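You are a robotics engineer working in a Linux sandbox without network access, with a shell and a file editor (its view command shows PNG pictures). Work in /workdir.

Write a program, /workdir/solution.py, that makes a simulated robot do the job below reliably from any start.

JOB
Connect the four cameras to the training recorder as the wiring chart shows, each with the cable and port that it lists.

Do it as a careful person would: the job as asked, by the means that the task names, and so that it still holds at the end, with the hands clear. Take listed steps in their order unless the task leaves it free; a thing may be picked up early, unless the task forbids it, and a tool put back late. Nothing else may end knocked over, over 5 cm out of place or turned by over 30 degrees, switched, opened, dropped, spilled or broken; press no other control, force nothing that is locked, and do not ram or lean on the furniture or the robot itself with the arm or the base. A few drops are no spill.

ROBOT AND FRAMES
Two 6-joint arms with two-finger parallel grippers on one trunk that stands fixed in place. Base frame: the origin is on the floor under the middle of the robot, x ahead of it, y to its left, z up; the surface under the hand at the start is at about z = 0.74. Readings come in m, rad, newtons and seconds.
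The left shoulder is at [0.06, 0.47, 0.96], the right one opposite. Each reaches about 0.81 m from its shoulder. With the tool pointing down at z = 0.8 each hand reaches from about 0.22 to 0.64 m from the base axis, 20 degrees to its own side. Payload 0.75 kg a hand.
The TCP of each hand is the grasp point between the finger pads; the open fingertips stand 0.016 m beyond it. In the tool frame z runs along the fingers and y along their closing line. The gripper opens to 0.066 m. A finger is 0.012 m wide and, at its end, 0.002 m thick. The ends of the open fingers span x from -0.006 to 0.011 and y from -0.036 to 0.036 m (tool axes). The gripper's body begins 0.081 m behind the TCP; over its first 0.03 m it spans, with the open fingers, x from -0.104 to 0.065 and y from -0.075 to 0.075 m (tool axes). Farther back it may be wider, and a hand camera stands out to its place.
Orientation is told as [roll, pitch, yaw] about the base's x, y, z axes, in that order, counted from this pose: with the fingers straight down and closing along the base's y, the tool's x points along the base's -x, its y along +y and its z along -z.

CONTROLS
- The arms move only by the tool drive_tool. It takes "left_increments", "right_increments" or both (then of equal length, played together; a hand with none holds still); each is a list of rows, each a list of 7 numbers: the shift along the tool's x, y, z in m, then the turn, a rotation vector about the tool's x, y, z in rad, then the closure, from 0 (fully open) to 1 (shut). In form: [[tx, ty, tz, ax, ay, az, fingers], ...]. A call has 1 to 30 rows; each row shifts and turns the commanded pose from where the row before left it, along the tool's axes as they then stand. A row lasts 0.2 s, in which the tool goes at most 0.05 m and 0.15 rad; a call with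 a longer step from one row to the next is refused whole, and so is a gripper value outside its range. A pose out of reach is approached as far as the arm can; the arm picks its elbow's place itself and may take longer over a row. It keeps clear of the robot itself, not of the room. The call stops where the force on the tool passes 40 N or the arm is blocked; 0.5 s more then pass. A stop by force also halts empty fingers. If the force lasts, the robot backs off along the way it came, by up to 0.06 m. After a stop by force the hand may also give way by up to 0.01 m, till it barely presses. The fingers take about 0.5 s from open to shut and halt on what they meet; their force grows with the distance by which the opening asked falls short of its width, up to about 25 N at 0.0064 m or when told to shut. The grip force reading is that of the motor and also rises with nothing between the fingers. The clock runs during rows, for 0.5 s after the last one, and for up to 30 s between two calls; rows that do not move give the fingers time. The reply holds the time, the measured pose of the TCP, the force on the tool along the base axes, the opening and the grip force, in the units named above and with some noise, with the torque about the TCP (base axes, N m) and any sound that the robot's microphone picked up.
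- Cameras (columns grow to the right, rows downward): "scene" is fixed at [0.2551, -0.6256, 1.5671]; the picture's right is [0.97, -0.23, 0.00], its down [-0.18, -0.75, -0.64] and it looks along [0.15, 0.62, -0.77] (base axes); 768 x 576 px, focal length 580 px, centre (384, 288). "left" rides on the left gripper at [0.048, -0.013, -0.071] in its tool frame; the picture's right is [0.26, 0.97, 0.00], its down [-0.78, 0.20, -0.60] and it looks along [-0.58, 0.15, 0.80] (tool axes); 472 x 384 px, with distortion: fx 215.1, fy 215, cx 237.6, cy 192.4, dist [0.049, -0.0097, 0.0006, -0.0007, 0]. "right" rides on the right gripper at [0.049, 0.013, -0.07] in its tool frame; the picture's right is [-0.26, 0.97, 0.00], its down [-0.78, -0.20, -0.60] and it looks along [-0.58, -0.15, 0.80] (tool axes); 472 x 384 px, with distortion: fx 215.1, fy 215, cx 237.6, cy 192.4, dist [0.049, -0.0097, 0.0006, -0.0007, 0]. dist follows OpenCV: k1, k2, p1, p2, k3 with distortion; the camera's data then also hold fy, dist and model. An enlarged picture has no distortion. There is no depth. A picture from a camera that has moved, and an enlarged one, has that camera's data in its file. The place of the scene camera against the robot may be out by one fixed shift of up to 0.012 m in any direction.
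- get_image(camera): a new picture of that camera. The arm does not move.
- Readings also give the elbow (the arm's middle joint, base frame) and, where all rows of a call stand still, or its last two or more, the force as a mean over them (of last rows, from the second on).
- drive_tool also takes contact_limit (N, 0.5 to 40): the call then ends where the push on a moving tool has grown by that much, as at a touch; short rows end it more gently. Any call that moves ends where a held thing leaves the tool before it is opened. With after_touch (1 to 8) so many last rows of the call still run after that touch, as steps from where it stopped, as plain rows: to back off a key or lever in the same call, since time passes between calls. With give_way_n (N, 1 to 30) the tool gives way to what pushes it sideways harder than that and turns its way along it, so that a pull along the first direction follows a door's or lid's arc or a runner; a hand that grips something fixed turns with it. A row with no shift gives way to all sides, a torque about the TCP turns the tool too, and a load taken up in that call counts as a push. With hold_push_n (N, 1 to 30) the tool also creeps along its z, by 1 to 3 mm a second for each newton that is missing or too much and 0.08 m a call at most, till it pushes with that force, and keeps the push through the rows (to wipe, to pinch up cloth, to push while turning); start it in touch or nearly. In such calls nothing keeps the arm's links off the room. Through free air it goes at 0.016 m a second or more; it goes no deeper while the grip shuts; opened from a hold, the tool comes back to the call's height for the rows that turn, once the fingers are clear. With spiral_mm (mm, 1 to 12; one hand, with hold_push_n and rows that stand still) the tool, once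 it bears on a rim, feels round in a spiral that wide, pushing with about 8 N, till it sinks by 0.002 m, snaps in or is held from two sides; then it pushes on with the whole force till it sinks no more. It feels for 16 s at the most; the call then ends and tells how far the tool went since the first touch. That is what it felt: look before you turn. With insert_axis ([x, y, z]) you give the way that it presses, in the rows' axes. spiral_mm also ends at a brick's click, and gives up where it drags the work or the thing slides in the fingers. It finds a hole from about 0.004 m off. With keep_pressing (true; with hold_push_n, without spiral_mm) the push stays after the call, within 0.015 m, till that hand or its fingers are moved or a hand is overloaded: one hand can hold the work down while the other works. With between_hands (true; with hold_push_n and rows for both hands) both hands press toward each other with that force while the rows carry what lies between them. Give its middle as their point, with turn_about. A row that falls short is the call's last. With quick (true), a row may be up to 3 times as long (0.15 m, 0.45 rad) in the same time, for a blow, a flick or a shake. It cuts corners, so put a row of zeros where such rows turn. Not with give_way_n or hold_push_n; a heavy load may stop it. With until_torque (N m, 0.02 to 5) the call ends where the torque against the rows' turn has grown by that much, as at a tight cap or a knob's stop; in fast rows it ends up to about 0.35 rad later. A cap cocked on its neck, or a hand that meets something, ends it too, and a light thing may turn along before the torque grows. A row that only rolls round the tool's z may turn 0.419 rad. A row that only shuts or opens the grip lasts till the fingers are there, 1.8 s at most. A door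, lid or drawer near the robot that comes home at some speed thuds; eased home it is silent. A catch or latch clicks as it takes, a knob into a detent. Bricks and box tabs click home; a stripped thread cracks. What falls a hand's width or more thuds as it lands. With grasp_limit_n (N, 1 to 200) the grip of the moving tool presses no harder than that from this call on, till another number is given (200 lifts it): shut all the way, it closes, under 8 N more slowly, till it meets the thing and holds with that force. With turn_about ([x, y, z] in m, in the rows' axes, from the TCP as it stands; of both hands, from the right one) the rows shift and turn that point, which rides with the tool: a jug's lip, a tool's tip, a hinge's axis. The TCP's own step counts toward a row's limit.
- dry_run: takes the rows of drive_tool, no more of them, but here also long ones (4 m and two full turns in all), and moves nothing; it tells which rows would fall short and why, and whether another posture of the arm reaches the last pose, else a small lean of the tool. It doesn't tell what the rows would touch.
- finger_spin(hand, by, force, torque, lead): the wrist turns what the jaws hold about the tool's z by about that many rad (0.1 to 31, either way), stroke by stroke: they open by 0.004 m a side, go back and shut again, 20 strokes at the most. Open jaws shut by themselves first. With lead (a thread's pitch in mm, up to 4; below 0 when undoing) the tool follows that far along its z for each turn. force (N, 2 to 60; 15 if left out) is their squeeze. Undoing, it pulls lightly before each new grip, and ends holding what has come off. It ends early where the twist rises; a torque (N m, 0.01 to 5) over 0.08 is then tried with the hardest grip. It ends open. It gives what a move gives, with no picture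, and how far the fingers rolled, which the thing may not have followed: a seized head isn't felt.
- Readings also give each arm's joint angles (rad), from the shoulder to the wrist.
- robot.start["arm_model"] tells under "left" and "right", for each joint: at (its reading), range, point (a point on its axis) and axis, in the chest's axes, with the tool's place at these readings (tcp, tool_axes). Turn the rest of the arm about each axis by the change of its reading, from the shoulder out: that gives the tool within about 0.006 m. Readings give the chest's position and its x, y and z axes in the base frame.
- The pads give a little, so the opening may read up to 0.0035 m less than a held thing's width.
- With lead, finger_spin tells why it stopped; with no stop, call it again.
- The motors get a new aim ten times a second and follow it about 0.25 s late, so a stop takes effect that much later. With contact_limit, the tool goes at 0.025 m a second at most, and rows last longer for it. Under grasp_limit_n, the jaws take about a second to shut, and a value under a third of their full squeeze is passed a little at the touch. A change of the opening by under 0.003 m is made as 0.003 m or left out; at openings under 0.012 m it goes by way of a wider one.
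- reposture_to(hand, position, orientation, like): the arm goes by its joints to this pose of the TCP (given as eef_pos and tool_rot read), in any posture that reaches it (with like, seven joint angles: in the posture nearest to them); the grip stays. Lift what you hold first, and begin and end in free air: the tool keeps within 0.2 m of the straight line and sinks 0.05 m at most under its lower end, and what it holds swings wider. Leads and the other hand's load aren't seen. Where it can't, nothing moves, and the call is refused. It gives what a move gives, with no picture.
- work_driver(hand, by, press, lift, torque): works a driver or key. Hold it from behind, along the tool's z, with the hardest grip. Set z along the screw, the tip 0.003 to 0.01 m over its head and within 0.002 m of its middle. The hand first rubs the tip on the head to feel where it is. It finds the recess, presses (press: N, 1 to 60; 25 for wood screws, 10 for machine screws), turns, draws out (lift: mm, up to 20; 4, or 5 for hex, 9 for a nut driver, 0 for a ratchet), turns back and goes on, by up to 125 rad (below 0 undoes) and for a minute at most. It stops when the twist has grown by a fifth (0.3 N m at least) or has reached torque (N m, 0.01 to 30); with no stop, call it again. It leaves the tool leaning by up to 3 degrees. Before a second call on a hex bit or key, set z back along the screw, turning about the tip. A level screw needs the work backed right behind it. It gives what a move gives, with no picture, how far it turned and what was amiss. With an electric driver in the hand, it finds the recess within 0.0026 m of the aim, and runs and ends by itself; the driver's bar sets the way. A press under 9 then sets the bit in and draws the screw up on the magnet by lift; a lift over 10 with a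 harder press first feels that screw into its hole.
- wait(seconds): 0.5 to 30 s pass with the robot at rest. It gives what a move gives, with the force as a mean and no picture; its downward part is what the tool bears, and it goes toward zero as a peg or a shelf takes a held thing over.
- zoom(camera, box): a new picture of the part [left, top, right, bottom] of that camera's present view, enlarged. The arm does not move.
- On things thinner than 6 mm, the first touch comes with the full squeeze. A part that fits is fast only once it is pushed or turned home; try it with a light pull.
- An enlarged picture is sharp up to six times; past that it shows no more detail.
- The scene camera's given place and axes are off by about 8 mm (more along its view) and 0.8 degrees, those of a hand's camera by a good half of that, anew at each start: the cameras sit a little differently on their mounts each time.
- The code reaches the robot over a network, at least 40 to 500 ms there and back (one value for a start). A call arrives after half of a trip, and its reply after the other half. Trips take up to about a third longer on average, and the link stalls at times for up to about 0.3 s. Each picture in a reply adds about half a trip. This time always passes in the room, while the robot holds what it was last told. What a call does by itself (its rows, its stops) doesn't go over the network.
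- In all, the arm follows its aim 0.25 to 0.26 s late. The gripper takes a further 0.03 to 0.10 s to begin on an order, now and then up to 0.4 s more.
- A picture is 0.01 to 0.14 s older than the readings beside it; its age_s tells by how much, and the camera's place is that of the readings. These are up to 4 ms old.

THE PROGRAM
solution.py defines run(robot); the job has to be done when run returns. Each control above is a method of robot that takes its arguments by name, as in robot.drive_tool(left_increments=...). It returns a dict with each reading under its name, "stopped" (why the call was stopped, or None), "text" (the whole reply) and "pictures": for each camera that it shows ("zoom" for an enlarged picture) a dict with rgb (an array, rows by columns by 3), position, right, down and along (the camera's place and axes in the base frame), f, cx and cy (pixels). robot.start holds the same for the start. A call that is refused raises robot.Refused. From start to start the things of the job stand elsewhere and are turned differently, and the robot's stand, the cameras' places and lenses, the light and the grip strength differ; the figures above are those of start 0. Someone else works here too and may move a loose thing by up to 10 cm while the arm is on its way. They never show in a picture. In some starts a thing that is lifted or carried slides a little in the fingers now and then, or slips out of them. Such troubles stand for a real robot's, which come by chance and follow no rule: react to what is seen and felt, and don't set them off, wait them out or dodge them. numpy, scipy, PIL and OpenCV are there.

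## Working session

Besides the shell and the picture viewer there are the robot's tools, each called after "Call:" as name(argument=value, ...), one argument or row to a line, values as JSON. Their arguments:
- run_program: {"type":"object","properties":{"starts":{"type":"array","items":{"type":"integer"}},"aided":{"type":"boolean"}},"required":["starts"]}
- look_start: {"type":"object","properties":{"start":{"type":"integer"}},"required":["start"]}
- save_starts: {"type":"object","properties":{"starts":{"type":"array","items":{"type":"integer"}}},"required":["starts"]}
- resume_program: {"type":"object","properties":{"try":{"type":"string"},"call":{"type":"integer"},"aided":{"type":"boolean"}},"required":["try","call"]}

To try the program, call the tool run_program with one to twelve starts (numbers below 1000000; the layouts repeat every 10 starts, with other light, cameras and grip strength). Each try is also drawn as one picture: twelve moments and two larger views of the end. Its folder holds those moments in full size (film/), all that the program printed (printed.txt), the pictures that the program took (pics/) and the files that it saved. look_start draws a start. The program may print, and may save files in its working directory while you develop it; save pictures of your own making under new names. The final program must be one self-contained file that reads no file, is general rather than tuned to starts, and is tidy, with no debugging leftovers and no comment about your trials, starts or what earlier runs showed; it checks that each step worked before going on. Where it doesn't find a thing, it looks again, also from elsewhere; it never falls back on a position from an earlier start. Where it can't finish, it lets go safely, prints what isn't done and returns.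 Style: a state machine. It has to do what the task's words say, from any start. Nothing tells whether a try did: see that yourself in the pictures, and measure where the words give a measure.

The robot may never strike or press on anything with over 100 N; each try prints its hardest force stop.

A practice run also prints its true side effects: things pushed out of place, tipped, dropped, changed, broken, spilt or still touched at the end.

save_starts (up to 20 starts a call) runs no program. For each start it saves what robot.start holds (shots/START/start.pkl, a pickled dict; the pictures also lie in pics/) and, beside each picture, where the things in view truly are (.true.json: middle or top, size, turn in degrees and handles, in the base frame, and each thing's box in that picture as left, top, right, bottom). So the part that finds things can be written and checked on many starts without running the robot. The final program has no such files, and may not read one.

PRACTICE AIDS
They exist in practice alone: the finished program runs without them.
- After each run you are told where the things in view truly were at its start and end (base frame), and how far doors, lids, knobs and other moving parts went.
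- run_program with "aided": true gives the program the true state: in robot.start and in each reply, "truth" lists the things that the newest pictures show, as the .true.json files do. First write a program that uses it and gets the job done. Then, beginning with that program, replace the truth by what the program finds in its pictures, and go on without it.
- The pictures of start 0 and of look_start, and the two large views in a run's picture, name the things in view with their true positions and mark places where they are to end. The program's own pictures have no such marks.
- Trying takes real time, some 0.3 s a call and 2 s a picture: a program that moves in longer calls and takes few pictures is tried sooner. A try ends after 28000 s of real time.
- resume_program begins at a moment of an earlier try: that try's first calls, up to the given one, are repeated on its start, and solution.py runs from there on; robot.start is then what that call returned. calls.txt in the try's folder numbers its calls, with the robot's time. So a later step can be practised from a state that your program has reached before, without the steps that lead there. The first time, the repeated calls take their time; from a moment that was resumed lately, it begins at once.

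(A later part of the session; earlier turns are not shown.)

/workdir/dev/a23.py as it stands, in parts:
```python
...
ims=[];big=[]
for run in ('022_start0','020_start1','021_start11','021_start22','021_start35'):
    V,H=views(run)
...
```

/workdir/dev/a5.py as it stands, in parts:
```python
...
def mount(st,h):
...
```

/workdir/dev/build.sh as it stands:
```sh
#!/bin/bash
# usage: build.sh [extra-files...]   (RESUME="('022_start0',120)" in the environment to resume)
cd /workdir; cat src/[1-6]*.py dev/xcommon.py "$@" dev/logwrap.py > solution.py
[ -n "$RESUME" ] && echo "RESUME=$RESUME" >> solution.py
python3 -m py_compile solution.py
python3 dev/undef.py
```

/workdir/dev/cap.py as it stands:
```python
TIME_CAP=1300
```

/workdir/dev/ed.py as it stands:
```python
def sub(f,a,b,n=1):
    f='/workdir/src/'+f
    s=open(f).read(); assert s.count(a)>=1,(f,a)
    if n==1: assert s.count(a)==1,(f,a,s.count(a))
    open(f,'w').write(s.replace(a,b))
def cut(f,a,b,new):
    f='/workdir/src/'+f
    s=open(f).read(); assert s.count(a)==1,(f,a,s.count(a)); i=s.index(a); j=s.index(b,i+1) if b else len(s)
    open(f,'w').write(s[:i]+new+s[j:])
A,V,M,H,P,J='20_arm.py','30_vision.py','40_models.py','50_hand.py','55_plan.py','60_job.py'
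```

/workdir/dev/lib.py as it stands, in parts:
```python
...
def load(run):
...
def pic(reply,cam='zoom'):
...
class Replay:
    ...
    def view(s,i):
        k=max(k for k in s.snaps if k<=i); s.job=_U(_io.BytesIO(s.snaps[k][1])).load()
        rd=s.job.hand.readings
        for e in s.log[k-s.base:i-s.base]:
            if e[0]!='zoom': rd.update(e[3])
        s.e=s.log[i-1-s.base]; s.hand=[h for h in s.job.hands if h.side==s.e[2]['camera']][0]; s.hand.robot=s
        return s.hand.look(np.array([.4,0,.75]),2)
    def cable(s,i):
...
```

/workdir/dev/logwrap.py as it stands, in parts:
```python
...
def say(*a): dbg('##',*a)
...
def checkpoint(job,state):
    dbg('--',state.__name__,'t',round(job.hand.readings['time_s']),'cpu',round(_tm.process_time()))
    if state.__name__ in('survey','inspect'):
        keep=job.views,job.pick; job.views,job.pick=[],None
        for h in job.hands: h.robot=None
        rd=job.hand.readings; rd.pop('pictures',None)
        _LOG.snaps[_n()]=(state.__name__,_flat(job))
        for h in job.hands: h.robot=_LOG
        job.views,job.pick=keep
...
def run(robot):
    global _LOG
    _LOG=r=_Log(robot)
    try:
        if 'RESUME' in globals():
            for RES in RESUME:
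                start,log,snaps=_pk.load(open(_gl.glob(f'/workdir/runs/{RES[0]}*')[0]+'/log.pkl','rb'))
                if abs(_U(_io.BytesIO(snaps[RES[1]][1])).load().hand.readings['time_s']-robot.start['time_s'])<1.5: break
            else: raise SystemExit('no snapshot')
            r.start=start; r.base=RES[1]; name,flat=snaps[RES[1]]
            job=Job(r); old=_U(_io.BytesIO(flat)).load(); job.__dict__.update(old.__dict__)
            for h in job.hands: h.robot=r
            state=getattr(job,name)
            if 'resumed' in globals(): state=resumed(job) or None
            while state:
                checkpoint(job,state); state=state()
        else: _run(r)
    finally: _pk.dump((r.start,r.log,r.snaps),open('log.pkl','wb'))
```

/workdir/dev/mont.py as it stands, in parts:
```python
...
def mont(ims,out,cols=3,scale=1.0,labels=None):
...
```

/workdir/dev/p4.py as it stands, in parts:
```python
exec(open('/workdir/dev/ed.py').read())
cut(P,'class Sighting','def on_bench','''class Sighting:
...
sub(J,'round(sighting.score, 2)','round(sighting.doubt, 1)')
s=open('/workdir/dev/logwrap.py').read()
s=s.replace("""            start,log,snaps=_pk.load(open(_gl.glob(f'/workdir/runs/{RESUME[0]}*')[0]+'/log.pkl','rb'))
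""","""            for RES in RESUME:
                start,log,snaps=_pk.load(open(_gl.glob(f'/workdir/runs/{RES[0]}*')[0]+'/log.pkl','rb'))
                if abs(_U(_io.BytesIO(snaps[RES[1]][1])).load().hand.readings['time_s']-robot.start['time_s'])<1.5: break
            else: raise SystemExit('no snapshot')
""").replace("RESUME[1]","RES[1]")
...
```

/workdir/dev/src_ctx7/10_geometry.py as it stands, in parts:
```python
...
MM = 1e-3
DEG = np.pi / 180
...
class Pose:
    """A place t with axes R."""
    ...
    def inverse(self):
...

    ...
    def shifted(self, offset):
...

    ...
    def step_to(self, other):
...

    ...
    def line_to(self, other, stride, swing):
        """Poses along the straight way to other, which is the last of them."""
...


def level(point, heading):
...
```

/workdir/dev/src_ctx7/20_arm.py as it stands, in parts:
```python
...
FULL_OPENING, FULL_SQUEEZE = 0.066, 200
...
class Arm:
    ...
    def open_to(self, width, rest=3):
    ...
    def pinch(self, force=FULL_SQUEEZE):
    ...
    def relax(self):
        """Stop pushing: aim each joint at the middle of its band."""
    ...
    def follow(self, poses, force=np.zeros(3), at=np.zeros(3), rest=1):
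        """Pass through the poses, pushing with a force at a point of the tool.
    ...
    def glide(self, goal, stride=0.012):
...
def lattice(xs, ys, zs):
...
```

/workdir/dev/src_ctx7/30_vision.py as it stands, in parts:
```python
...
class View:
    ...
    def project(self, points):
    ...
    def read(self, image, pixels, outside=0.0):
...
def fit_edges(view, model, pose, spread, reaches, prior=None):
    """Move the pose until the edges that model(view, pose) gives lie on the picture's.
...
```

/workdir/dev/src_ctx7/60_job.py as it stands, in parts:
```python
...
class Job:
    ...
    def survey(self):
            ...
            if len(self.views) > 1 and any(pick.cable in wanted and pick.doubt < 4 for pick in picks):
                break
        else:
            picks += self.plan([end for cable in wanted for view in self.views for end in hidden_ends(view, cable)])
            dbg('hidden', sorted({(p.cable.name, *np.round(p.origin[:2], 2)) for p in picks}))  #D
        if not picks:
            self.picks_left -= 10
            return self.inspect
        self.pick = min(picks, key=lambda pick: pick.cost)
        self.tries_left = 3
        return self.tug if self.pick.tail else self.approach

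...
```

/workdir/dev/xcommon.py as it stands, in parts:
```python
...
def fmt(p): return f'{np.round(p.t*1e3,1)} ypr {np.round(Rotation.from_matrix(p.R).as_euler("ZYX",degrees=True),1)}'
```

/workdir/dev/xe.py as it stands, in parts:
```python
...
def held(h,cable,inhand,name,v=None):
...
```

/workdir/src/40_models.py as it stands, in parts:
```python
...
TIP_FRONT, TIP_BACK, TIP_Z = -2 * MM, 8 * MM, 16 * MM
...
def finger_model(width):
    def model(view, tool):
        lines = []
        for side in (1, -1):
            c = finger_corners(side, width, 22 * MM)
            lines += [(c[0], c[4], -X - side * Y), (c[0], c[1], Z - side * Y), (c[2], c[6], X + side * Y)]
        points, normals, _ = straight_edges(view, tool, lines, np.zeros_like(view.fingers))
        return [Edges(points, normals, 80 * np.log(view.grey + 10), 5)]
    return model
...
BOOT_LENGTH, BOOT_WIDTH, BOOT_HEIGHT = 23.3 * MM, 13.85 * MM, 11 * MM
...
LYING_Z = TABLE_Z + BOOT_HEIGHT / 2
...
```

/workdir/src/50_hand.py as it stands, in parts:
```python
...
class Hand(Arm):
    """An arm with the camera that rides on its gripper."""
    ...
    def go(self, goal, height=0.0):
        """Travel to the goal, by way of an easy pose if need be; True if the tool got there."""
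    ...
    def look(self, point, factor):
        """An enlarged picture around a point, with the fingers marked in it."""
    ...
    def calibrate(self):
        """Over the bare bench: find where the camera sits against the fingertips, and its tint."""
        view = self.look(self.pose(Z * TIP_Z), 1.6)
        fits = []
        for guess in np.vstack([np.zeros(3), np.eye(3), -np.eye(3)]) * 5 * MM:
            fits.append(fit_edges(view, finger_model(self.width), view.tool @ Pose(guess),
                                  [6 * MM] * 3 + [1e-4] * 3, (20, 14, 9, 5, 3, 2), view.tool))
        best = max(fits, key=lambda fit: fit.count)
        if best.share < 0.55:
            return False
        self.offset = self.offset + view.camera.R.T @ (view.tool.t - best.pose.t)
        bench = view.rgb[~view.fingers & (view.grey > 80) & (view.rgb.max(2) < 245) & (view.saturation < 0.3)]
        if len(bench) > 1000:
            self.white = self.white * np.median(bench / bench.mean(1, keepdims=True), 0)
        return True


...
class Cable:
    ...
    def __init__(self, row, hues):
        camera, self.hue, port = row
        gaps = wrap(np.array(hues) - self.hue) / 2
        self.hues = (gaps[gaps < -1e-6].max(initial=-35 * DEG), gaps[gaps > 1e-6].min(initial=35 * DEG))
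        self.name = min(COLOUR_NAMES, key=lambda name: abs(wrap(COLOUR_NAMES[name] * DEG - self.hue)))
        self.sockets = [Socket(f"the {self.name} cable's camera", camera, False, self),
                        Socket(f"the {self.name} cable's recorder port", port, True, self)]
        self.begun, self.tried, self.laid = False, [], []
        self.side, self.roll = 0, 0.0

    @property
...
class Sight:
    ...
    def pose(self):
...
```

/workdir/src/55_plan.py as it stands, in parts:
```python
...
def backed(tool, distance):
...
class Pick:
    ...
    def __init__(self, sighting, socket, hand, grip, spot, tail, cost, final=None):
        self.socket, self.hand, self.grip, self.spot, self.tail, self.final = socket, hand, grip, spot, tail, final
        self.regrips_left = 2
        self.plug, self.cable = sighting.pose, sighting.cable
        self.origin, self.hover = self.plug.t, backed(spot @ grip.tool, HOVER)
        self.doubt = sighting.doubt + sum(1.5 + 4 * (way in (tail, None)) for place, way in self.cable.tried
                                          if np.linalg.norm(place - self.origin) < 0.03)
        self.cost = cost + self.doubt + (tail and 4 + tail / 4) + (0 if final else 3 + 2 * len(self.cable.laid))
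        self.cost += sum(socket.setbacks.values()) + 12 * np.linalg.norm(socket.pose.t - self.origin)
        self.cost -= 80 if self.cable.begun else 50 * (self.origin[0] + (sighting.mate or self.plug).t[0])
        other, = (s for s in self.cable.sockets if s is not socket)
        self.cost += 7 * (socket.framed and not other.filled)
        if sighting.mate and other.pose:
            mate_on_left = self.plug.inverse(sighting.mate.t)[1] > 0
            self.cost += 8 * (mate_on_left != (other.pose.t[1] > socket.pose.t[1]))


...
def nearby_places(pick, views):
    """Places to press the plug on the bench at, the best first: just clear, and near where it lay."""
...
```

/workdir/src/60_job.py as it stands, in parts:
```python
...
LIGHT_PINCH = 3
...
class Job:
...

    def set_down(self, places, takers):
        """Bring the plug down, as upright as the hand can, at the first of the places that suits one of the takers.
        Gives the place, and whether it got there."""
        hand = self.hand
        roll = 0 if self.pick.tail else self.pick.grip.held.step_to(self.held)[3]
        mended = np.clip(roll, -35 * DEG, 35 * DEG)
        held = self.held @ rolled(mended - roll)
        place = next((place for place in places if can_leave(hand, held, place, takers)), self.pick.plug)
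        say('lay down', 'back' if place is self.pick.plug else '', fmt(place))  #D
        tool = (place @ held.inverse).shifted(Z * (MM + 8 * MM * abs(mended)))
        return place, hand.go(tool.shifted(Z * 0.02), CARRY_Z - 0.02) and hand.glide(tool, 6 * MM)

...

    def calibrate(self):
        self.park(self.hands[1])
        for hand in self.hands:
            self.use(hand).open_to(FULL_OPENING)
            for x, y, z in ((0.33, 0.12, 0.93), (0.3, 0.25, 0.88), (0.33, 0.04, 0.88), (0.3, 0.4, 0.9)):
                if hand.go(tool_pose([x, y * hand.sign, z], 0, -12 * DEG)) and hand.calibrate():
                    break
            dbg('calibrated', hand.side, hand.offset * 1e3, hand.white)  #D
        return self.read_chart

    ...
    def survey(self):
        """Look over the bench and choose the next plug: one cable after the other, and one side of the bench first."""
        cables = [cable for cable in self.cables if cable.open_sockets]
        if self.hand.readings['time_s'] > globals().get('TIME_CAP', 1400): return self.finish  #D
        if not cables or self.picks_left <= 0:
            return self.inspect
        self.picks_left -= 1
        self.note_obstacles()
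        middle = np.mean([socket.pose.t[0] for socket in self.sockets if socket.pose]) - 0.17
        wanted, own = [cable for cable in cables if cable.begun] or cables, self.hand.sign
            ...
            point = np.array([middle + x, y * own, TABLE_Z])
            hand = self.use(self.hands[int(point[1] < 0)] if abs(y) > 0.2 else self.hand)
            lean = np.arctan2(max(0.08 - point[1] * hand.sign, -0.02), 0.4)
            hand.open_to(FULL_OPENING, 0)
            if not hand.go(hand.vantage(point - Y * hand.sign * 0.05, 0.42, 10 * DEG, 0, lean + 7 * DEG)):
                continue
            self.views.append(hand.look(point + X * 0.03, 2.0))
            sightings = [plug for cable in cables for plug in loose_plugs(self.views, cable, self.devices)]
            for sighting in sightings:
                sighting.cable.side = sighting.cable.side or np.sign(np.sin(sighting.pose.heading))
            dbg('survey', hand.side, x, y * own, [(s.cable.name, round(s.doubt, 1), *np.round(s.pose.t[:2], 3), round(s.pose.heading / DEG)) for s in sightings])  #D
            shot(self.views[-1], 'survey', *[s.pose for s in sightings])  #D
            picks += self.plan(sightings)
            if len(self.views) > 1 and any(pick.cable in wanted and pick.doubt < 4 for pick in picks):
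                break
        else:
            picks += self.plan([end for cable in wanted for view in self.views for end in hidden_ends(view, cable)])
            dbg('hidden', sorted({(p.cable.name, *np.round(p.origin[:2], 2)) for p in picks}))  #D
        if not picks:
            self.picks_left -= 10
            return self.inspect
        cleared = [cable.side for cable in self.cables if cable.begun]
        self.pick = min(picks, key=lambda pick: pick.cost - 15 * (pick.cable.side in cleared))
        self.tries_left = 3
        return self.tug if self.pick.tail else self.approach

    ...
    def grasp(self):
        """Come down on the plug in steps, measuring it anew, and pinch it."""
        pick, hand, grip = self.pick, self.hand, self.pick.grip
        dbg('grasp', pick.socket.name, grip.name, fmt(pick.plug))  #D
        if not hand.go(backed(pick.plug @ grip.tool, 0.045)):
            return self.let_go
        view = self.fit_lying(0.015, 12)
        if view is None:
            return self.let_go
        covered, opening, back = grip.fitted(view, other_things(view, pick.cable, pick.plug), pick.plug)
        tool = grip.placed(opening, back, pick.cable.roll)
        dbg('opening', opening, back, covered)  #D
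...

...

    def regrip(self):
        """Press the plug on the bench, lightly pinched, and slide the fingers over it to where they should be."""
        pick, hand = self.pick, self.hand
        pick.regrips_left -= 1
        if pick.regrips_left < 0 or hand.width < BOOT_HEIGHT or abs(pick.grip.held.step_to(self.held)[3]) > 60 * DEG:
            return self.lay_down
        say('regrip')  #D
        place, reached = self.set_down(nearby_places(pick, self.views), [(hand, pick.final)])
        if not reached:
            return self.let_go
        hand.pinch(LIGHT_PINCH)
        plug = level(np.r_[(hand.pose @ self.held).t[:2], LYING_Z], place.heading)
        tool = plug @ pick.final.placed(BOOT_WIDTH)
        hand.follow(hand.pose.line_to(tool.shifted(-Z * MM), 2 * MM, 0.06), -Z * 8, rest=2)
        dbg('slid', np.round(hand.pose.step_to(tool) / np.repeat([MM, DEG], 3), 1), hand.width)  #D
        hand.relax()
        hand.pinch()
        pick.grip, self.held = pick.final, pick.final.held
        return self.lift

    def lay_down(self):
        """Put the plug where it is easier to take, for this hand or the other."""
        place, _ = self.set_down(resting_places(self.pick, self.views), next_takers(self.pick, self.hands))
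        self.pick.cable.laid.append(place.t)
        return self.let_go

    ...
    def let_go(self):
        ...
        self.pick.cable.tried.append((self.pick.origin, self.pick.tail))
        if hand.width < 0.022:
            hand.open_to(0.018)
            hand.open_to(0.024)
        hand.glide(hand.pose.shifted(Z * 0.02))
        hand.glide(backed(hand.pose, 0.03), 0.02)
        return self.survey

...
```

View /tmp/m.png

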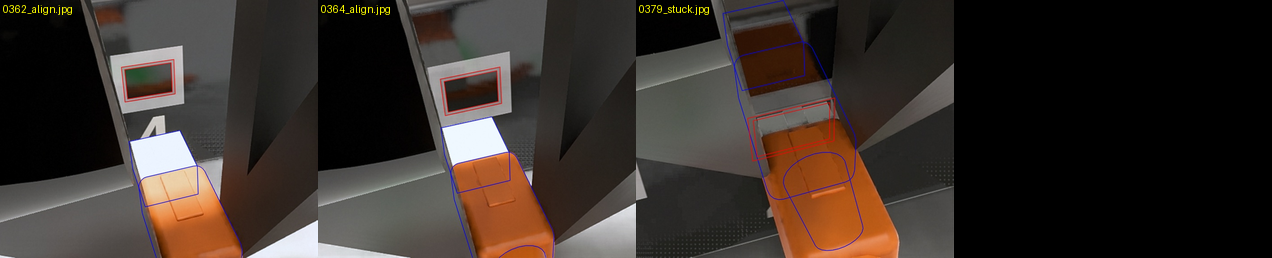

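```bash
cd /workdir; cat > /tmp/e.py <<'E'
exec(open('/workdir/dev/ed.py').read())
cut(H,'''        fits = []
        for guess in np.vstack''','''        self.offset = self.offset +''','''        guesses = lattice([-8, 0, 8], [-8, 0, 8], [-14, -7, 0, 7, 14]) * MM @ view.camera.R.T
        best = max((fit_edges(view, finger_model(self.width), view.tool.shifted(guess), [8 * MM] * 3 + [1e-4] * 3,
                              (20, 14, 9, 5, 3, 2), view.tool) for guess in guesses), key=lambda fit: fit.count)
        dbg('fingers', best.count, round(best.share, 2))  #D
        if best.share < least_share:
            return False
''')
sub(H,"def calibrate(self):","def calibrate(self, least_share=0.8):")
sub(M,"80 * np.log(view.grey + 10), 5)","80 * np.log(view.grey + 10), 10)")
E
python3 /tmp/e.py; cat > dev/c6.py <<'E'
exec(open('/workdir/dev/lib.py').read())
import time
last=[]
def dbg(*a): last.append(a)
for d in sorted(glob.glob('/workdir/runs/0[23][01789]_*')):
    run=d.split('/')[-1]
    try: start,log=load(run)
    except Exception as e: continue
    if open(d+'/dbg.txt').readline().split()[2]!='calibrate' if os.path.exists(d+'/dbg.txt') else True: continue
    rd=dict(start); done=set(); o=run
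    class Rb:
        def zoom(s,camera,box): return {'pictures':{'zoom':pic(s.e[3])}}
    rb=Rb(); rb.start=start; H={s:Hand(rb,s,rd) for s in('left','right')}
    for e in log[:9]:
        if e[0]=='zoom' and e[2]['camera'] not in done:
            rb.e=e; h=H[e[2]['camera']]; t=time.time(); h.calibrate(0.3); done.add(h.side); o+=f' {h.offset*1e3} {last[-1][1:]}'
        elif e[0]!='zoom': rd.update(e[3])
    print(o,round(time.time()-t,1))
E
python3 dev/c6.py
```

```text
027_start0 [-0.8 -0.2  3.1] (96, 1.0) [0.1 6.8 6. ] (70, 0.71) 0.8
027_start15 [ 1.2 -5.1 11.1] (111, 1.0) [ 1.6 -5.4 12.6] (64, 0.56) 0.8
028_start0 [-0.8 -0.2  3.1] (96, 1.0) [0.1 6.8 6. ] (70, 0.71) 0.8
028_start15 [ 1.2 -5.1 11.1] (111, 1.0) [ 1.6 -5.4 12.6] (65, 0.57) 0.8
029_start0 [-0.8 -0.2  3.1] (96, 1.0) [0.1 6.8 6. ] (70, 0.71) 0.8
029_start15 [ 1.2 -5.1 11.1] (111, 1.0) [ 1.6 -5.4 12.6] (64, 0.56) 0.8
030_start0 [-0.8 -0.2  3.1] (96, 1.0) [0.1 6.8 6. ] (70, 0.71) 0.8
030_start15 [ 1.2 -5.1 11.1] (111, 1.0) [ 1.6 -5.4 12.6] (64, 0.56) 0.8
031_start101 [-2.4  0.8 14.9] (114, 1.0) [ 0.4  2.6 -0.5] (91, 1.0) 0.8
031_start102 [-0.   0.1 -4.3] (87, 1.0) [-2.  -1.7  3.9] (87, 0.88) 0.9
031_start103 [-2.   0.6  9.4] (93, 0.89) [ 2.5  4.2 10.3] (108, 1.0) 0.9
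031_start104 [-4.8  2.1 -4.8] (69, 0.8) [-2.5 -0.7  0.6] (92, 0.99) 0.8
037_start106 [-4.  -1.8 -1.9] (89, 1.0) [-0.8  2.3 -4.5] (87, 1.0) 0.9
037_start107 [ 0.1 -1.5 -3.9] (87, 1.0) [2.8 5.8 7.8] (86, 0.84) 0.9
037_start108 [ 8.7 -1.4 -2.4] (66, 0.73) [-3.6 -0.6 -4. ] (89, 1.0) 0.9
037_start109 [ 3.6 -4.7  3.1] (92, 0.95) [ 0.9  2.5 -6.5] (83, 1.0) 0.9
```

```bash
cd /workdir; cat > dev/c7.py <<'E'
exec(open('/workdir/dev/lib.py').read())
ims=[]
for run,side in (('030_start0','right'),('030_start15','right'),('037_start108','left'),('031_start104','left'),('037_start107','right'),('031_start103','left')):
    start,log=load(run); rd=dict(start)
    class Rb:
        def zoom(s,camera,box): return {'pictures':{'zoom':pic(s.e[3])}}
    rb=Rb(); rb.start=start; h=Hand(rb,side,rd)
    for e in log[:14]:
        if e[0]=='zoom' and e[2]['camera']==side:
            rb.e=e; h.calibrate(0.3); v=h.look(np.zeros(3),2)
            im=cv2.resize(np.uint8(np.clip(v.rgb,0,255)),None,fx=1.4,fy=1.4)
            for g in finger_model(h.width)(v,v.tool):
                for p in v.project(v.tool(g.points)): cv2.circle(im,tuple(np.int32((p+.5)*1.4)),1,(255,0,0),-1)
            ims.append(im[150:,:,::-1]); print(h.width,end=' '); break
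        elif e[0]!='zoom': rd.update(e[3])
mont(ims,'/tmp/m.png',2,1.0)
E
python3 dev/c7.py
```

```text
0.066 0.066 0.066 0.0659 0.0661 0.066 
```

View /tmp/m.png

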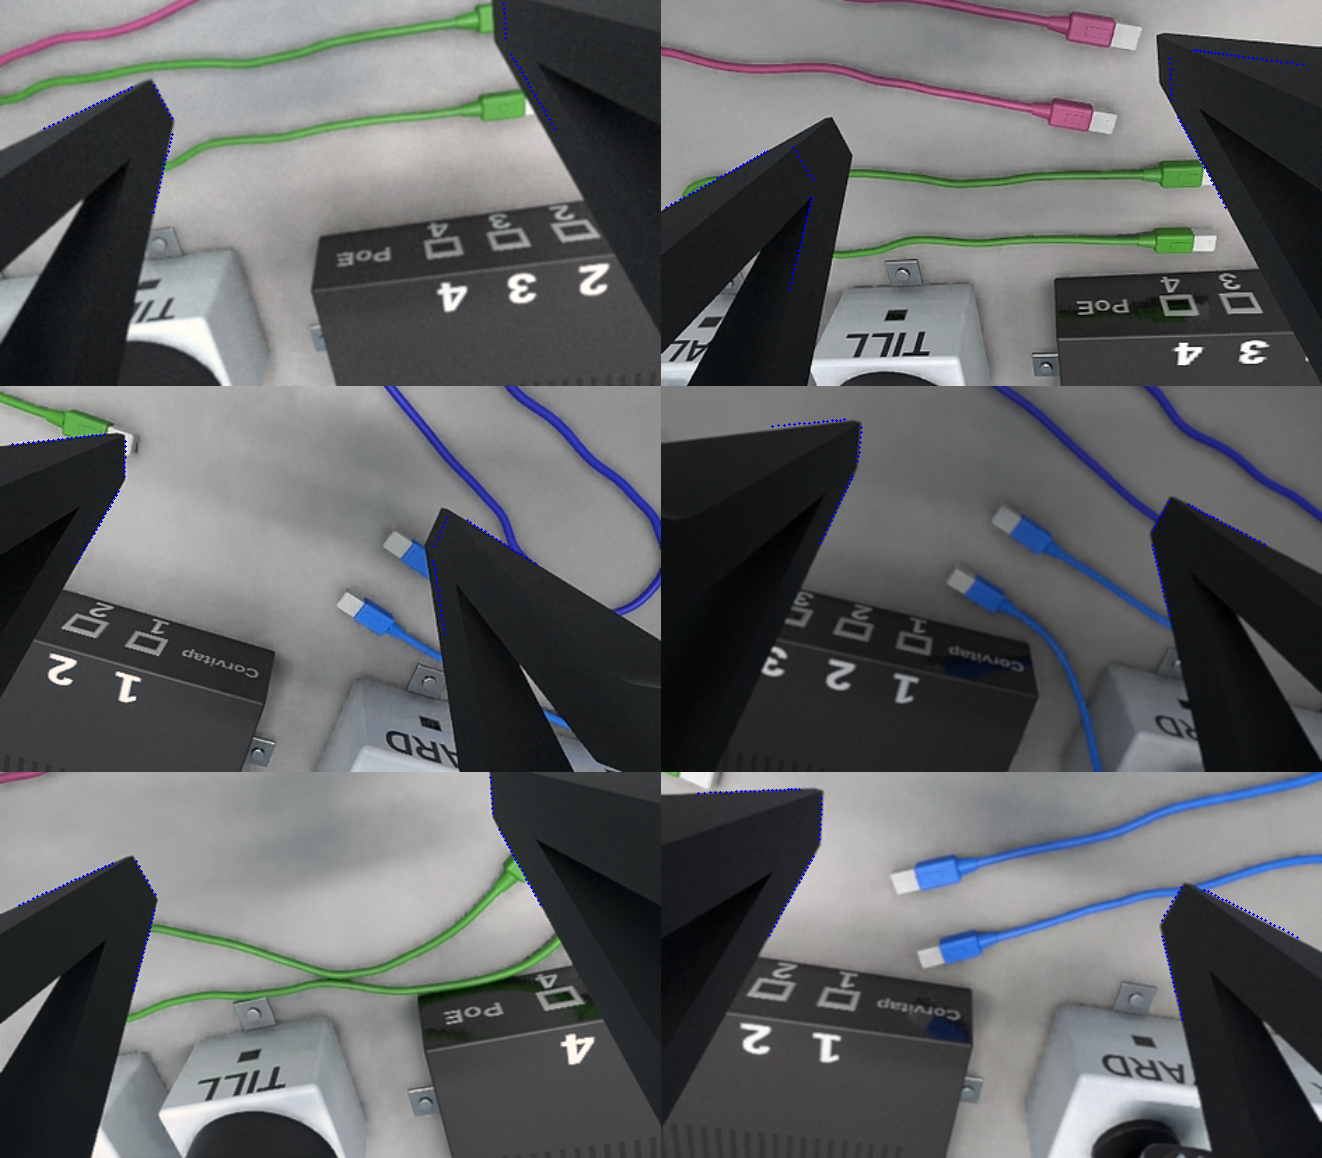

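```bash
cd /workdir; grep -n "offset" src/*.py | grep -v "30_vision\|step_to\|offset\[" | cut -c1-150; cat > dev/c8.py <<'E'
exec(open('/workdir/dev/lib.py').read())
rows=[]
for run in ['030_start0','030_start15','021_start11','021_start22','021_start35']+[d.split('/')[-1] for d in sorted(glob.glob('/workdir/runs/03[17]_*'))]:
    try: start,log=load(run)
    except Exception: continue
    rd=dict(start); done=set(); o=run[-3:]
    class Rb:
        def zoom(s,camera,box): return {'pictures':{'zoom':pic(s.e[3])}}
    rb=Rb(); rb.start=start; H={s:Hand(rb,s,rd) for s in('left','right')}
    for e in log[:9]:
        if e[0]=='zoom' and e[2]['camera'] not in done:
            rb.e=e; h=H[e[2]['camera']]; done.add(h.side); v=h.look(np.zeros(3),2)
            G=lattice([-6,0,6],[-6,0,6],[-10,0,10])*MM@v.camera.R.T
            F=[fit_edges(v,finger_model(h.width),v.tool.shifted(g),[8*MM]*3+[float(sys.argv[1])*DEG]*3,(20,14,9,5,3,2),v.tool) for g in G]
            b=max(F,key=lambda f:f.count); st=h.mount.step_to(b.pose.inverse@v.camera)/np.repeat([MM,DEG],3)
            o+=f' | {st} {b.count} {b.share:.2f} n{sum(f.count>0.9*b.count for f in F)}'; rows.append((h.side,st))
        elif e[0]!='zoom': rd.update(e[3])
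    print(o)
for s in('left','right'): A=np.array([r for k,r in rows if k==s]); print(s,A.mean(0),A.std(0))
E
python3 dev/c8.py 0.4
```

```text
src/10_geometry.py:61:    def shifted(self, offset):
src/10_geometry.py:62:        return Pose(self.t + offset, self.R)
src/50_hand.py:18:        self.offset, self.tilt, self.white = np.zeros(3), np.zeros(3), np.ones(3)
src/50_hand.py:24:        return Pose(R=turn(self.tilt)) @ self.mount @ Pose(self.offset)
src/50_hand.py:98:        self.offset = self.offset + view.camera.R.T @ (view.tool.t - best.pose.t)
src/50_hand.py:151:        offset = np.angle(view.chroma * np.exp(-1j * self.hue))
src/50_hand.py:152:        return view.coloured & (offset > self.hues[0]) & (offset < self.hues[1])
src/60_job.py:153:            dbg('calibrated', hand.side, hand.offset * 1e3, hand.white)  #D
rt0 | [-1.  -0.5  3.3 -0.1  0.1 -0.3] 96 1.00 n25 | [ 0.7  7.4  3.2 -0.2  0.2  0.4] 96 1.00 n8
t15 | [ 1.1 -5.3 11.1 -0.2  0.1  0.1] 111 1.00 n19 | [ 3.1 -3.8 11.2  0.  -0.5  1.9] 91 0.83 n22
t11 | [ 3.4 -0.2 -2.1 -0.2  0.1 -0. ] 88 0.99 n19
t22 | [  0.4  -0.3 -10.1   0.    0.1  -0.5] 81 1.00 n20
t35 | [-2.5  0.  -4.  -0.1 -0.1  0.6] 88 1.00 n17
101 | [-2.6  0.4 14.9 -0.3  0.1 -0.1] 114 1.00 n10 | [ 0.4  2.5 -0.5 -0.   0.   0.2] 91 1.00 n18
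102 | [ 0.  -0.4 -4.3 -0.3 -0.   0.1] 87 1.00 n20 | [-2.1 -1.9  3.9 -0.1  0.   0.3] 99 1.00 n23
103 | [-1.9  0.2  9.4 -0.2 -0.1 -0.3] 105 1.00 n16 | [ 2.4  4.  10.3 -0.2  0.  -0.1] 109 1.00 n7
104 | [-4.6  1.3 -4.7 -0.3 -0.1  0.4] 86 1.00 n17 | [-2.4 -0.8  0.3 -0.2 -0.1 -0.2] 93 1.00 n25
106 | [-3.9 -2.3 -1.9 -0.3 -0.1 -0. ] 89 1.00 n16 | [-0.8  2.  -4.5 -0.2 -0.   0. ] 88 1.00 n17
107 | [ 0.1 -1.9 -3.9 -0.3 -0.   0.1] 87 1.00 n25 | [ 3.1  5.6  7.7 -0.2 -0.1  0.2] 102 1.00 n10
108 | [ 9.5 -0.4 -5.4 -0.1  0.1  0.5] 86 1.00 n8 | [ 0.5 -4.8  7.8  0.1 -0.3  1.5] 90 0.84 n13
109 | [ 3.6 -4.5  2.9  0.1  0.   0.1] 97 1.00 n20 | [ 1.   2.3 -6.5 -0.1 -0.   0.2] 83 1.00 n17
left [ 0.1 -1.1  0.4 -0.2  0.   0.1] [3.6 1.9 7.1 0.1 0.1 0.3]
right [ 0.6  1.2  3.3 -0.1 -0.1  0.5] [1.8 3.8 5.8 0.1 0.2 0.7]
```

```bash
cd /workdir; sed -i 's/key=lambda f:f.count); st/key=lambda f:f.share); st/; s/n{sum(f.count>0.9\*b.count for f in F)}/n{sum(f.share>0.95 for f in F)}/' dev/c8.py; python3 dev/c8.py 0.4 | grep -E "t15|108|left|right"; sed -i 's/80 \* np.log(view.grey + 10), 10)/80 * np.log(view.grey + 10), 16)/' src/40_models.py;  python3 dev/c8.py 0.4 | awk '{print $1,$(NF-2),$(NF-1),$NF}' | tr '\n' ';'
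```

```text
t15 | [ 1.1 -5.3 11.1 -0.2  0.1  0.1] 111 1.00 n19 | [-1.1  0.9 -1.7  0.  -0.   0.4] 89 1.00 n17
108 | [ 9.5 -0.4 -5.4 -0.1  0.1  0.5] 86 1.00 n6 | [-3.5 -0.9 -4.1 -0.2 -0.1 -0.1] 89 1.00 n11
left [ 0.1 -1.1  0.4 -0.2  0.   0.1] [3.6 1.9 7.1 0.1 0.1 0.3]
right [-0.2  2.1  0.8 -0.1 -0.   0.1] [2.  2.8 5.2 0.1 0.1 0.2]
rt0 96 1.00 n14;t15 89 1.00 n19;t11 88 0.99 n21;t22 81 1.00 n14;t35 88 1.00 n17;101 89 0.98 n22;102 99 1.00 n26;103 109 1.00 n12;104 92 0.99 n27;106 87 0.99 n22;107 101 0.99 n11;108 89 1.00 n16;109 83 1.00 n22;left 0.1 0.1 0.3];right 0.1 0.1 0.2];
```

```bash
cd /workdir; cat > /tmp/e.py <<'E'
exec(open('/workdir/dev/ed.py').read())
sub(M,"80 * np.log(view.grey + 10), 16)","80 * np.log(view.grey + 10), 10)")
cut(H,'    def calibrate(self','        bench = view.rgb','''    def calibrate(self):
        """Over the bare bench: find where the camera sits against the fingertips, and its tint.
        True if the fingers' outline fits well."""
        view = self.look(self.pose(Z * TIP_Z), 1.6)
        guesses = lattice([-7, 0, 7], [-7, 0, 7], [-14, -7, 0, 7, 14]) * MM @ view.camera.R.T
        best = max((fit_edges(view, finger_model(self.width), view.tool.shifted(guess), [8 * MM] * 3 + [0.4 * DEG] * 3,
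                              (20, 14, 9, 5, 3, 2), view.tool) for guess in guesses), key=lambda fit: fit.share)
        dbg('fingers', best.count, round(best.share, 2))  #D
        if best.share > self.finger_share:
            self.offset, self.finger_share = self.mount.inverse @ best.pose.inverse @ view.camera, best.share
''')
sub(H,'''bench.mean(1, keepdims=True), 0)
        return True''','''bench.mean(1, keepdims=True), 0)
        return best.share > 0.93''')
sub(H,"self.offset, self.tilt, self.white = np.zeros(3), np.zeros(3), np.ones(3)","self.offset, self.finger_share, self.tilt, self.white = Pose(), 0.6, np.zeros(3), np.ones(3)")
sub(H,"self.mount @ Pose(self.offset)","self.mount @ self.offset")
sub(J,"hand.offset * 1e3, hand.white","fmt(hand.offset), hand.white")
# order: the cables nearest the bench's front edge first
sub(J,'''            for sighting in sightings:
                sighting.cable.side = sighting.cable.side or np.sign(np.sin(sighting.pose.heading))
''','')
sub(J,'''        cleared = [cable.side for cable in self.cables if cable.begun]
        self.pick = min(picks, key=lambda pick: pick.cost - 15 * (pick.cable.side in cleared))
''','''        self.pick = min(picks, key=lambda pick: pick.cost)
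''')
sub(J,'''"""Look over the bench and choose the next plug: one cable after the other, and one side of the bench first."""''','''"""Look over the bench and choose the next plug. The cables near the bench's front edge go first,
        before others can drag them over it."""''')
sub(H,"\n        self.side, self.roll = 0, 0.0","")
sub(H,"self.begun, self.tried, self.laid = False, [], []","self.begun, self.roll, self.tried, self.laid = False, 0.0, [], []")
sub(P,"self.cost -= 80 if self.cable.begun else 50 * (self.origin[0] + (sighting.mate or self.plug).t[0])","self.cost += 0 if self.cable.begun else 30 + 60 * (self.origin[0] + (sighting.mate or self.plug).t[0])")
cut(J,'    def regrip(self):','    def lay_down','''    def regrip(self):
        """Set the plug down and take it anew. One that a twisted cable would roll over stays lightly pinched
        and pressed on the bench while the fingers slide over it."""
        pick, hand = self.pick, self.hand
        pick.regrips_left -= 1
        if pick.regrips_left < 0 or hand.width < BOOT_HEIGHT or abs(pick.grip.held.step_to(self.held)[3]) > 60 * DEG:
            return self.lay_down
        say('regrip')  #D
        place, reached = self.set_down(nearby_places(pick, self.views), [(hand, pick.final)])
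        if not reached:
            return self.let_go
        pick.plug, pick.grip = level(np.r_[(hand.pose @ self.held).t[:2], LYING_Z], place.heading), pick.final
        if abs(pick.cable.roll) < 22 * DEG:
            self.open_gently()
            return self.grasp
        hand.pinch(LIGHT_PINCH)
        hand.follow(hand.pose.line_to((pick.plug @ pick.grip.tool).shifted(-Z * MM), 2 * MM, 0.06), -Z * 6, rest=2)
        dbg('slid', np.round(hand.pose.step_to(pick.plug @ pick.grip.tool) / np.repeat([MM, DEG], 3), 1), hand.width)  #D
        hand.relax()
        hand.pinch()
        self.held = pick.grip.held
        return self.lift

''')
sub(J,'''        if hand.width < 0.022:
            hand.open_to(0.018)
            hand.open_to(0.024)
        hand.glide(hand.pose.shifted(Z * 0.02))
''','''        self.open_gently()
''')
sub(J,'''    def set_down(self''','''    def open_gently(self):
        """Open the fingers in small steps, so that they push no other cable aside, and raise them."""
        if self.hand.width < 0.022:
            self.hand.open_to(0.018)
            self.hand.open_to(0.024)
        self.hand.glide(self.hand.pose.shifted(Z * 0.02))

    def set_down(self''')
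sub(J,'''        if not hand.go(backed(pick.plug @ grip.tool, 0.045)):''','''        hand.open_to(max(hand.width, 0.045), 0)
        if not hand.go(backed(pick.plug @ grip.tool, 0.045)):''')
E
python3 /tmp/e.py
python3 - <<'E'
s=open('/workdir/dev/logwrap.py').read()
s=s.replace("            for h in job.hands: h.robot=r\n","            for h in job.hands:\n                h.robot=r\n                if isinstance(h.offset,np.ndarray): h.offset=Pose(h.offset)\n"); open('/workdir/dev/logwrap.py','w').write(s)
s=open('/workdir/dev/lib.py').read()
s=s.replace("        rd=s.job.hand.readings\n","        for h in s.job.hands:\n            if isinstance(h.offset,np.ndarray): h.offset=Pose(h.offset)\n        rd=s.job.hand.readings\n"); open('/workdir/dev/lib.py','w').write(s)
E
dev/build.sh dev/cap.py; sed -n '/def survey/,/def approach/p' src/60_job.py | grep -n "wanted\|cost" | cut -c1-160
```

```text
11:        wanted, own = [cable for cable in cables if cable.begun] or cables, self.hand.sign
26:            if len(self.views) > 1 and any(pick.cable in wanted and pick.doubt < 4 for pick in picks):
29:            picks += self.plan([end for cable in wanted for view in self.views for end in hidden_ends(view, cable)])
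34:        self.pick = min(picks, key=lambda pick: pick.cost)
```

```bash
cd /workdir; python3 - <<'E'
exec(open('/workdir/dev/ed.py').read())
sub(J,"        hand.open_to(max(hand.width, 0.045), 0)\n","")
sub(J,'''            self.open_gently()
            return self.grasp''','''            self.open_gently()
            hand.open_to(FULL_OPENING, 0)
            return self.grasp''')
E
dev/build.sh dev/cap.py
```

```text
(no output)
```

Call:
run_program(
  starts=[118,119,114,111],
)

```text
start 118: the program ran to its end; ended at 1062 s after 652 calls; force stops 1, the hardest at 42 N; side effects: none; picture: runs/038_start118/film.png
truly, at the start (base frame, m): red network cable middle [0.294, 0.219, 0.743]; red plug middle [0.237, 0.043, 0.745], turned 155.0 degrees; green network cable middle [0.336, -0.179, 0.743]; green plug middle [0.314, 0.004, 0.745], turned -1.0 degrees; green plug middle [0.362, 0.003, 0.745], turned -1.0 degrees; orange network cable middle [0.419, 0.376, 0.744]; orange plug middle [0.373, 0.203, 0.745], turned 164.0 degrees; orange plug middle [0.419, 0.19, 0.745], turned 164.0 degrees; purple network cable middle [0.25, -0.245, 0.743]; purple plug middle [0.253, -0.061, 0.745], turned -9.0 degrees; purple plug middle [0.3, -0.068, 0.745], turned -9.0 degrees
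truly, at the end (base frame, m): red network cable middle [0.303, 0.192, 0.754]; red plug middle [0.456, -0.007, 0.772], turned -92.0 degrees; red plug middle [0.457, 0.38, 0.772], turned -88.0 degrees; green network cable middle [0.301, 0.162, 0.778]; green plug middle [0.457, 0.245, 0.772], turned -89.0 degrees; green plug middle [0.456, 0.065, 0.771], turned -92.0 degrees; orange network cable middle [0.285, -0.139, 0.755]; orange plug middle [0.455, -0.225, 0.772], turned -89.0 degrees; orange plug middle [0.457, -0.044, 0.772], turned -90.0 degrees; purple network cable middle [0.304, -0.165, 0.752]; purple plug middle [0.457, 0.028, 0.772], turned -89.0 degrees; purple plug middle [0.457, -0.359, 0.772], turned -91.0 degrees

start 119: the program ran to its end; ended at 1336 s after 715 calls; force stops 0; side effects: none; picture: runs/038_start119/film.png
truly, at the start (base frame, m): red network cable middle [0.222, 0.334, 0.744]; green network cable middle [0.388, -0.323, 0.743]; green plug middle [0.375, -0.149, 0.745], turned 12.0 degrees; green plug middle [0.422, -0.139, 0.745], turned 12.0 degrees; orange network cable middle [0.32, 0.281, 0.744]; orange plug middle [0.38, 0.107, 0.745], turned -156.0 degrees; orange plug middle [0.422, 0.128, 0.745], turned -152.0 degrees; purple network cable middle [0.282, -0.201, 0.743]; purple plug middle [0.291, -0.017, 0.745], turned -10.0 degrees; purple plug middle [0.338, -0.026, 0.745], turned -10.0 degrees
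truly, at the end (base frame, m): red network cable middle [0.364, 0.153, 0.755]; red plug middle [0.457, -0.007, 0.772], turned 88.0 degrees; red plug middle [0.456, 0.379, 0.772], turned -88.0 degrees; green network cable middle [0.281, 0.153, 0.751]; green plug middle [0.457, 0.245, 0.772], turned -89.0 degrees; green plug middle [0.457, 0.063, 0.772], turned -88.0 degrees; orange network cable middle [0.38, -0.036, 0.761]; orange plug middle [0.456, -0.225, 0.772], turned 91.0 degrees; orange plug middle [0.455, -0.044, 0.772], turned -90.0 degrees; purple network cable middle [0.304, -0.167, 0.751]; purple plug middle [0.457, 0.028, 0.772], turned -89.0 degrees; purple plug middle [0.457, -0.36, 0.772], turned -91.0 degrees

start 114: the program ran to its end; ended at 1307 s after 851 calls; force stops 5, the hardest at 40 N; side effects: none; picture: runs/038_start114/film.png
truly, at the start (base frame, m): red network cable middle [0.333, 0.235, 0.743]; red plug middle [0.247, 0.072, 0.745], turned 160.0 degrees; red plug middle [0.292, 0.055, 0.745], turned 160.0 degrees; green network cable middle [0.375, -0.237, 0.744]; green plug middle [0.406, -0.057, 0.745], turned -16.0 degrees; green plug middle [0.454, -0.069, 0.745], turned -18.0 degrees; orange network cable middle [0.483, 0.288, 0.805]; orange plug middle [0.391, 0.163, 0.746], turned 162.0 degrees; orange plug middle [0.436, 0.148, 0.746], turned 161.0 degrees; purple network cable middle [0.281, -0.269, 0.744]; purple plug middle [0.239, -0.085, 0.745], turned 7.0 degrees; purple plug middle [0.283, -0.091, 0.745], turned 5.0 degrees
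truly, at the end (base frame, m): red network cable middle [0.335, 0.19, 0.758]; red plug middle [0.456, 0.043, 0.772], turned -91.0 degrees; red plug middle [0.457, 0.43, 0.772], turned -88.0 degrees; green network cable middle [0.335, -0.261, 0.744]; green plug middle [0.401, -0.087, 0.746], turned -29.0 degrees; green plug middle [0.439, -0.112, 0.745], turned -23.0 degrees; orange network cable middle [0.334, -0.038, 0.754]; orange plug middle [0.457, -0.174, 0.772], turned -92.0 degrees; orange plug middle [0.434, 0.025, 0.749], turned 82.0 degrees; purple network cable middle [0.31, -0.112, 0.75]; purple plug middle [0.457, 0.078, 0.772], turned -88.0 degrees; purple plug middle [0.457, -0.309, 0.772], turned -91.0 degrees; teal t-shirt middle [0.321, -0.686, 0.786], its own corners (two of the hem, then the upper outer ends) [[0.364, -0.588, 0.742], [0.346, -0.62, 0.741], [0.281, -0.589, 0.771], [0.296, -0.59, 0.744]], the middle of its top edge [0.3, -0.745, 0.819], 12% lying open
Not done: the orange cable's recorder port is not connected.
Not done: the green cable's camera is not connected.
Not done: the green cable's recorder port is not connected.

start 111: the program ran to its end; ended at 1312 s after 870 calls; force stops 0; side effects: none; picture: runs/038_start111/film.png
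truly, at the start (base frame, m): red network cable middle [0.252, 0.33, 0.743]; red plug middle [0.213, 0.15, 0.745], turned 175.0 degrees; red plug middle [0.26, 0.146, 0.745], turned 175.0 degrees; green network cable middle [0.324, -0.177, 0.744]; green plug middle [0.292, 0.003, 0.745], turned 5.0 degrees; green plug middle [0.34, 0.008, 0.745], turned 2.0 degrees; orange network cable middle [0.307, 0.268, 0.743]; orange plug middle [0.305, 0.084, 0.745], turned -146.0 degrees; orange plug middle [0.345, 0.11, 0.745], turned -146.0 degrees; purple network cable middle [0.266, -0.307, 0.744]; purple plug middle [0.208, -0.122, 0.745], turned 12.0 degrees; purple plug middle [0.242, -0.141, 0.745], turned 23.0 degrees
truly, at the end (base frame, m): red network cable middle [0.303, 0.179, 0.751]; red plug middle [0.457, -0.007, 0.772], turned -92.0 degrees; red plug middle [0.456, 0.379, 0.772], turned -88.0 degrees; green network cable middle [0.4, 0.039, 0.773]; green plug middle [0.457, 0.245, 0.772], turned 91.0 degrees; green plug middle [0.439, 0.035, 0.784], turned -178.0 degrees; orange network cable middle [0.324, -0.059, 0.754]; orange plug middle [0.457, -0.224, 0.772], turned -92.0 degrees; orange plug middle [0.457, -0.044, 0.772], turned -88.0 degrees; purple network cable middle [0.365, -0.142, 0.757]; purple plug middle [0.457, -0.359, 0.772], turned -92.0 degrees
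Not done: the green cable's recorder port is not connected.
```

```bash
cd /workdir; python3 dev/brief.py 038 | cut -c1-120 | head -100
```

```text
== 038_start111
69 Pc R (21,15,0) d21 [.232 -.131] 112 g !short !short l RG >(251.1-125.3113.4) g l e HOME
119 Pp R (40,15,9) d40 [.229 -.199] 92 g !short
130 tug Pp R 1 (8,0,12) [.229 -.198] 88. w.0036 >(35.4.6.)
151 Pp L (25,-15,-9) d25 [.324 -.019] 64 g l e HOME
190 Rc L (21,0,0) d21 [.252 .138] -92 g l e HOME
227 Rp L (32,-42,-9) d32 [.219 .195] -76 g !short l !short RG >(222.6194.8-135.6) !short !short
250 Rp L (32,-15,-9) d32 [.222 .183] -92 g l e HOME
286 Oc L (25,0,0) r [.299 .079] -56 g l >(35.-12.-75.)
309 Oc R (25,0,0) d25 [.35 -.112] -60 g l e HOME
344 Op R (25,0,0) d25 [.409 -.192] -32 g l e HOME
378 Gc R (17,0,-9) r [.432 -.102] 88
380 Gc R (21,-42,0) r [.437 -.107] 88 g l >(35.14.9.)
403 Gc L (21,0,0) d21 [.356 .102] 96 g !short !short !short !short l
425 Gc L (25,0,-17) d25 [.352 .096] 96 g !short !short !short l
447 Gc L (21,-54,-44) d21 [.468 -.137] 72
454 tug Gc L 1 (8,0,0) [.359 .095] 88. w.002 >(39.8.6.)
474 Gc L (25,0,-17) d25 [.359 .08 ] 92 g l >(27.14.105.)
497 Gc L (25,0,17) r [.271 .113] 104
499 Gc L (21,30,-26) d21 [.27 .113] 104 g l e HOME
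537 tug Gp R 5 (8,0,-12) [.496 -.161] 8. w.0042 >(39.10.6.)
558 Gp L (21,0,-9) d21 [.366 .061] 84 g !short !short !short l RG >(362.597.174.6) l RG >(359.710.374.6) l >(37.18.105.)
600 Gp L (21,-54,-44) d21 [.437 .058] 104
628 Gp L (-5,0,-17) d25 [.434 .058] 100
631 tug Gp R 15 (8,0,12) [.432 .066] 32. !route
657 tug Gp R 1 (-12,0,12) [.402 -.101] -128. w.002 >(41.-12.-105.)
696 tug Gp L 5 (8,0,0) [.384 -.098] -124. w.0
731 tug Gp L 3 (8,0,12) [.38 -.098] -132.
761 tug Gp L 5 (8,0,0) [.443 .177] 8. w.0032 >(31.14.105.)
800 tug Gp L 12 (8,0,0) [.473 .261] 6. w.0
834 tug Gp L 5 (25,0,0) [.435 .253] 56.
860 tug Gp L 7 (8,0,-12) [.466 .261] 68.
== 038_start114
63 Pc R (25,0,0) d25 [.286 -.082] 96 g l e HOME
97 Pp R (25,0,0) r [.263 -.168] 88 g l >(39.6.6.)
120 Pp L (21,0,0) d21 [.387 .061] 60 g l e HOME
156 Rc L (21,0,0) d21 [.291 .047] -108 g l e HOME
191 Rp L (21,0,0) d21 [.312 .275] -56 g l e HOME
226 Oc L (25,0,0) r [.387 .156] -108 g l >(33.-10.-105.)
248 Oc R (25,0,0) d25 [.347 -.102] -84
250 tug Oc R 1 (8,0,0) [.352 -.098] -64. w.0035 >(31.-16.-3.)
270 Oc R (25,0,-35) d25 [.306 -.161] -36 g l e HOME
306 Op L (40,-15,-17) d40 [.462 .028] 0
308 tug Op L 3 (8,0,0) [.463 .017] -12. w.0035 >(41.-2.-3.)
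330 Op R (25,0,26) r [.451 .051] 16 g l >(41.14.15.) !stop
369 tug Op L 3 (8,0,0) [.456 .051] -4. w.0035 >(33.18.6.) !stop
390 Op R (25,0,26) r [.406 .094] 24 g !stop !stop
402 Op L (32,0,-26) d32 [.45 .12] 16 g l RG >(377.761.52.2) l RG >(381.6.52.2) l >(33.-10.-45.) !stop
447 tug Op R 9 (8,0,0) [.427 .055] 16. w.0032 >(29.10.9.)
469 Op R (32,-15,-35) d32 [.396 .049] 144
471 tug Op R 7 (8,0,0) [.394 .048] 56. w.002 >(27.6.105.)
509 tug Op R 7 (8,0,0) [.325 .06 ] 76.
534 tug Op L 1 (8,0,0) [.318 -.07 ] -116.
544 tug Op R 1 (8,0,0) [.351 .002] 52. w.0
577 tug Op R 3 (8,0,0) [.373 .005] 64. w.0
611 tug Op L 3 (8,0,0) [.329 -.074] -116.
635 tug Op R 5 (8,0,0) [.373 .003] 8.
660 tug Op L 9 (8,0,0) [.371 .007] -76.
684 tug Op R 1 (8,0,0) [.368 -.026] 72.
709 tug Op L 15 (8,0,0) [.325 -.073] 2. w.0013
743 tug Op R 1 (8,0,0) [.336 -.141] -48. w.0032 >(31.-14.-6.)
781 tug Op L 1 (8,0,0) [.371 -.062] -88.
806 tug Op L 3 (8,0,0) [.39 -.078] -84.
831 tug Op L 5 (8,0,0) [.395 -.08 ] -96. w.0067 >(35.-8.-105.)
== 038_start118
62 Rc L (21,0,0) d21 [.238 .028] -116 g !short !short l RG >(256.127.5-115.8) g l e HOME
113 Rp L (32,-15,-9) d32 [.256 .161] -68 g !short !short !short l
135 Rp L (32,-15,-9) d32 [.255 .161] -68 g !short !short !short l
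157 tug Rp L 1 (8,0,-12) [.256 .16 ] -68. !short
186 tug Rp L 3 (8,-25,-12) [.256 .159] -68. w.0042 >(43.-6.-45.)
207 Rp R (32,15,0) d32 [.413 -.074] -64 g l e not home [.8 5.3 3.1] e HOME
255 Pc R (21,0,0) d21 [.308 -.063] 80 g l e HOME
290 Pp R (25,0,9) r [.266 -.103] 64 g l >(31.4.6.)
314 Pp L (25,-15,0) d25 [.31 .039] 64 g l e HOME
350 Gc R (25,0,0) r [.328 .005] 84 g l >(37.12.75.)
378 Gc L (25,0,0) d25 [.365 .115] 80 g l e HOME
413 tug Gp L 9 (8,0,0) [.532 .176] 36. w.0038 >(43.8.15.)
434 Gp L (25,0,-17) d25 [.455 .049] -4 g l e HOME
468 Oc L (25,15,0) r [.376 .186] -108 g l >(39.-12.-75.)
490 Oc R (25,0,0) d25 [.393 -.122] -76 g l e HOME
525 Op L (40,-15,9) r [.466 .063] -16 g l >(43.-10.-6.) !stop
547 Op R (32,15,0) d32 [.453 .062] -4 g
575 tug Op R 5 (8,0,0) [.198 -.105] 148. w.0032 >(33.-10.12.)
596 Op L (40,0,0) d40 [.464 .125] 20
599 Op R (40,0,9) d40 [.457 .116] 20 g l e HOME INSPECT
== 038_start119
88 Rc L (21,0,-9) d21 [.23 .143] -96 g !short
99 Rc L (21,0,-9) d21 [.23 .142] -96 g !short
110 tug Rc L 1 (8,0,-12) [.229 .143] -96. w.0036 >(27.18.-9.)
130 Rc L (21,0,0) d21 [.268 .181] -84 g l e HOME
162 Rp L (40,-42,-9) d40 [.205 .205] -84 g !short
191 Rp L (40,-42,-9) d40 [.205 .205] -84 g !short
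220 Rp L (40,-42,-9) d40 [.204 .204] -84 g !short
249 tug Rp L 1 (8,0,0) [.233 .506] 12. w.0036 >(35.14.-9.)
280 Rp L (40,15,9) d40 [.21 .521] 104 g l >(37.6.-75.)
303 Rp L (25,0,0) r [.37 .063] -84 g l e HOME
337 Pc R (21,0,0) d21 [.346 -.016] 80 g l e HOME
371 Pp R (25,0,0) r [.301 -.065] 60 g l >(33.2.45.)
393 Pp L (21,0,0) d21 [.32 .022] 60 g l e HOME
428 Gc R (25,-15,0) r [.381 -.136] 104 g l >(29.8.9.)
```

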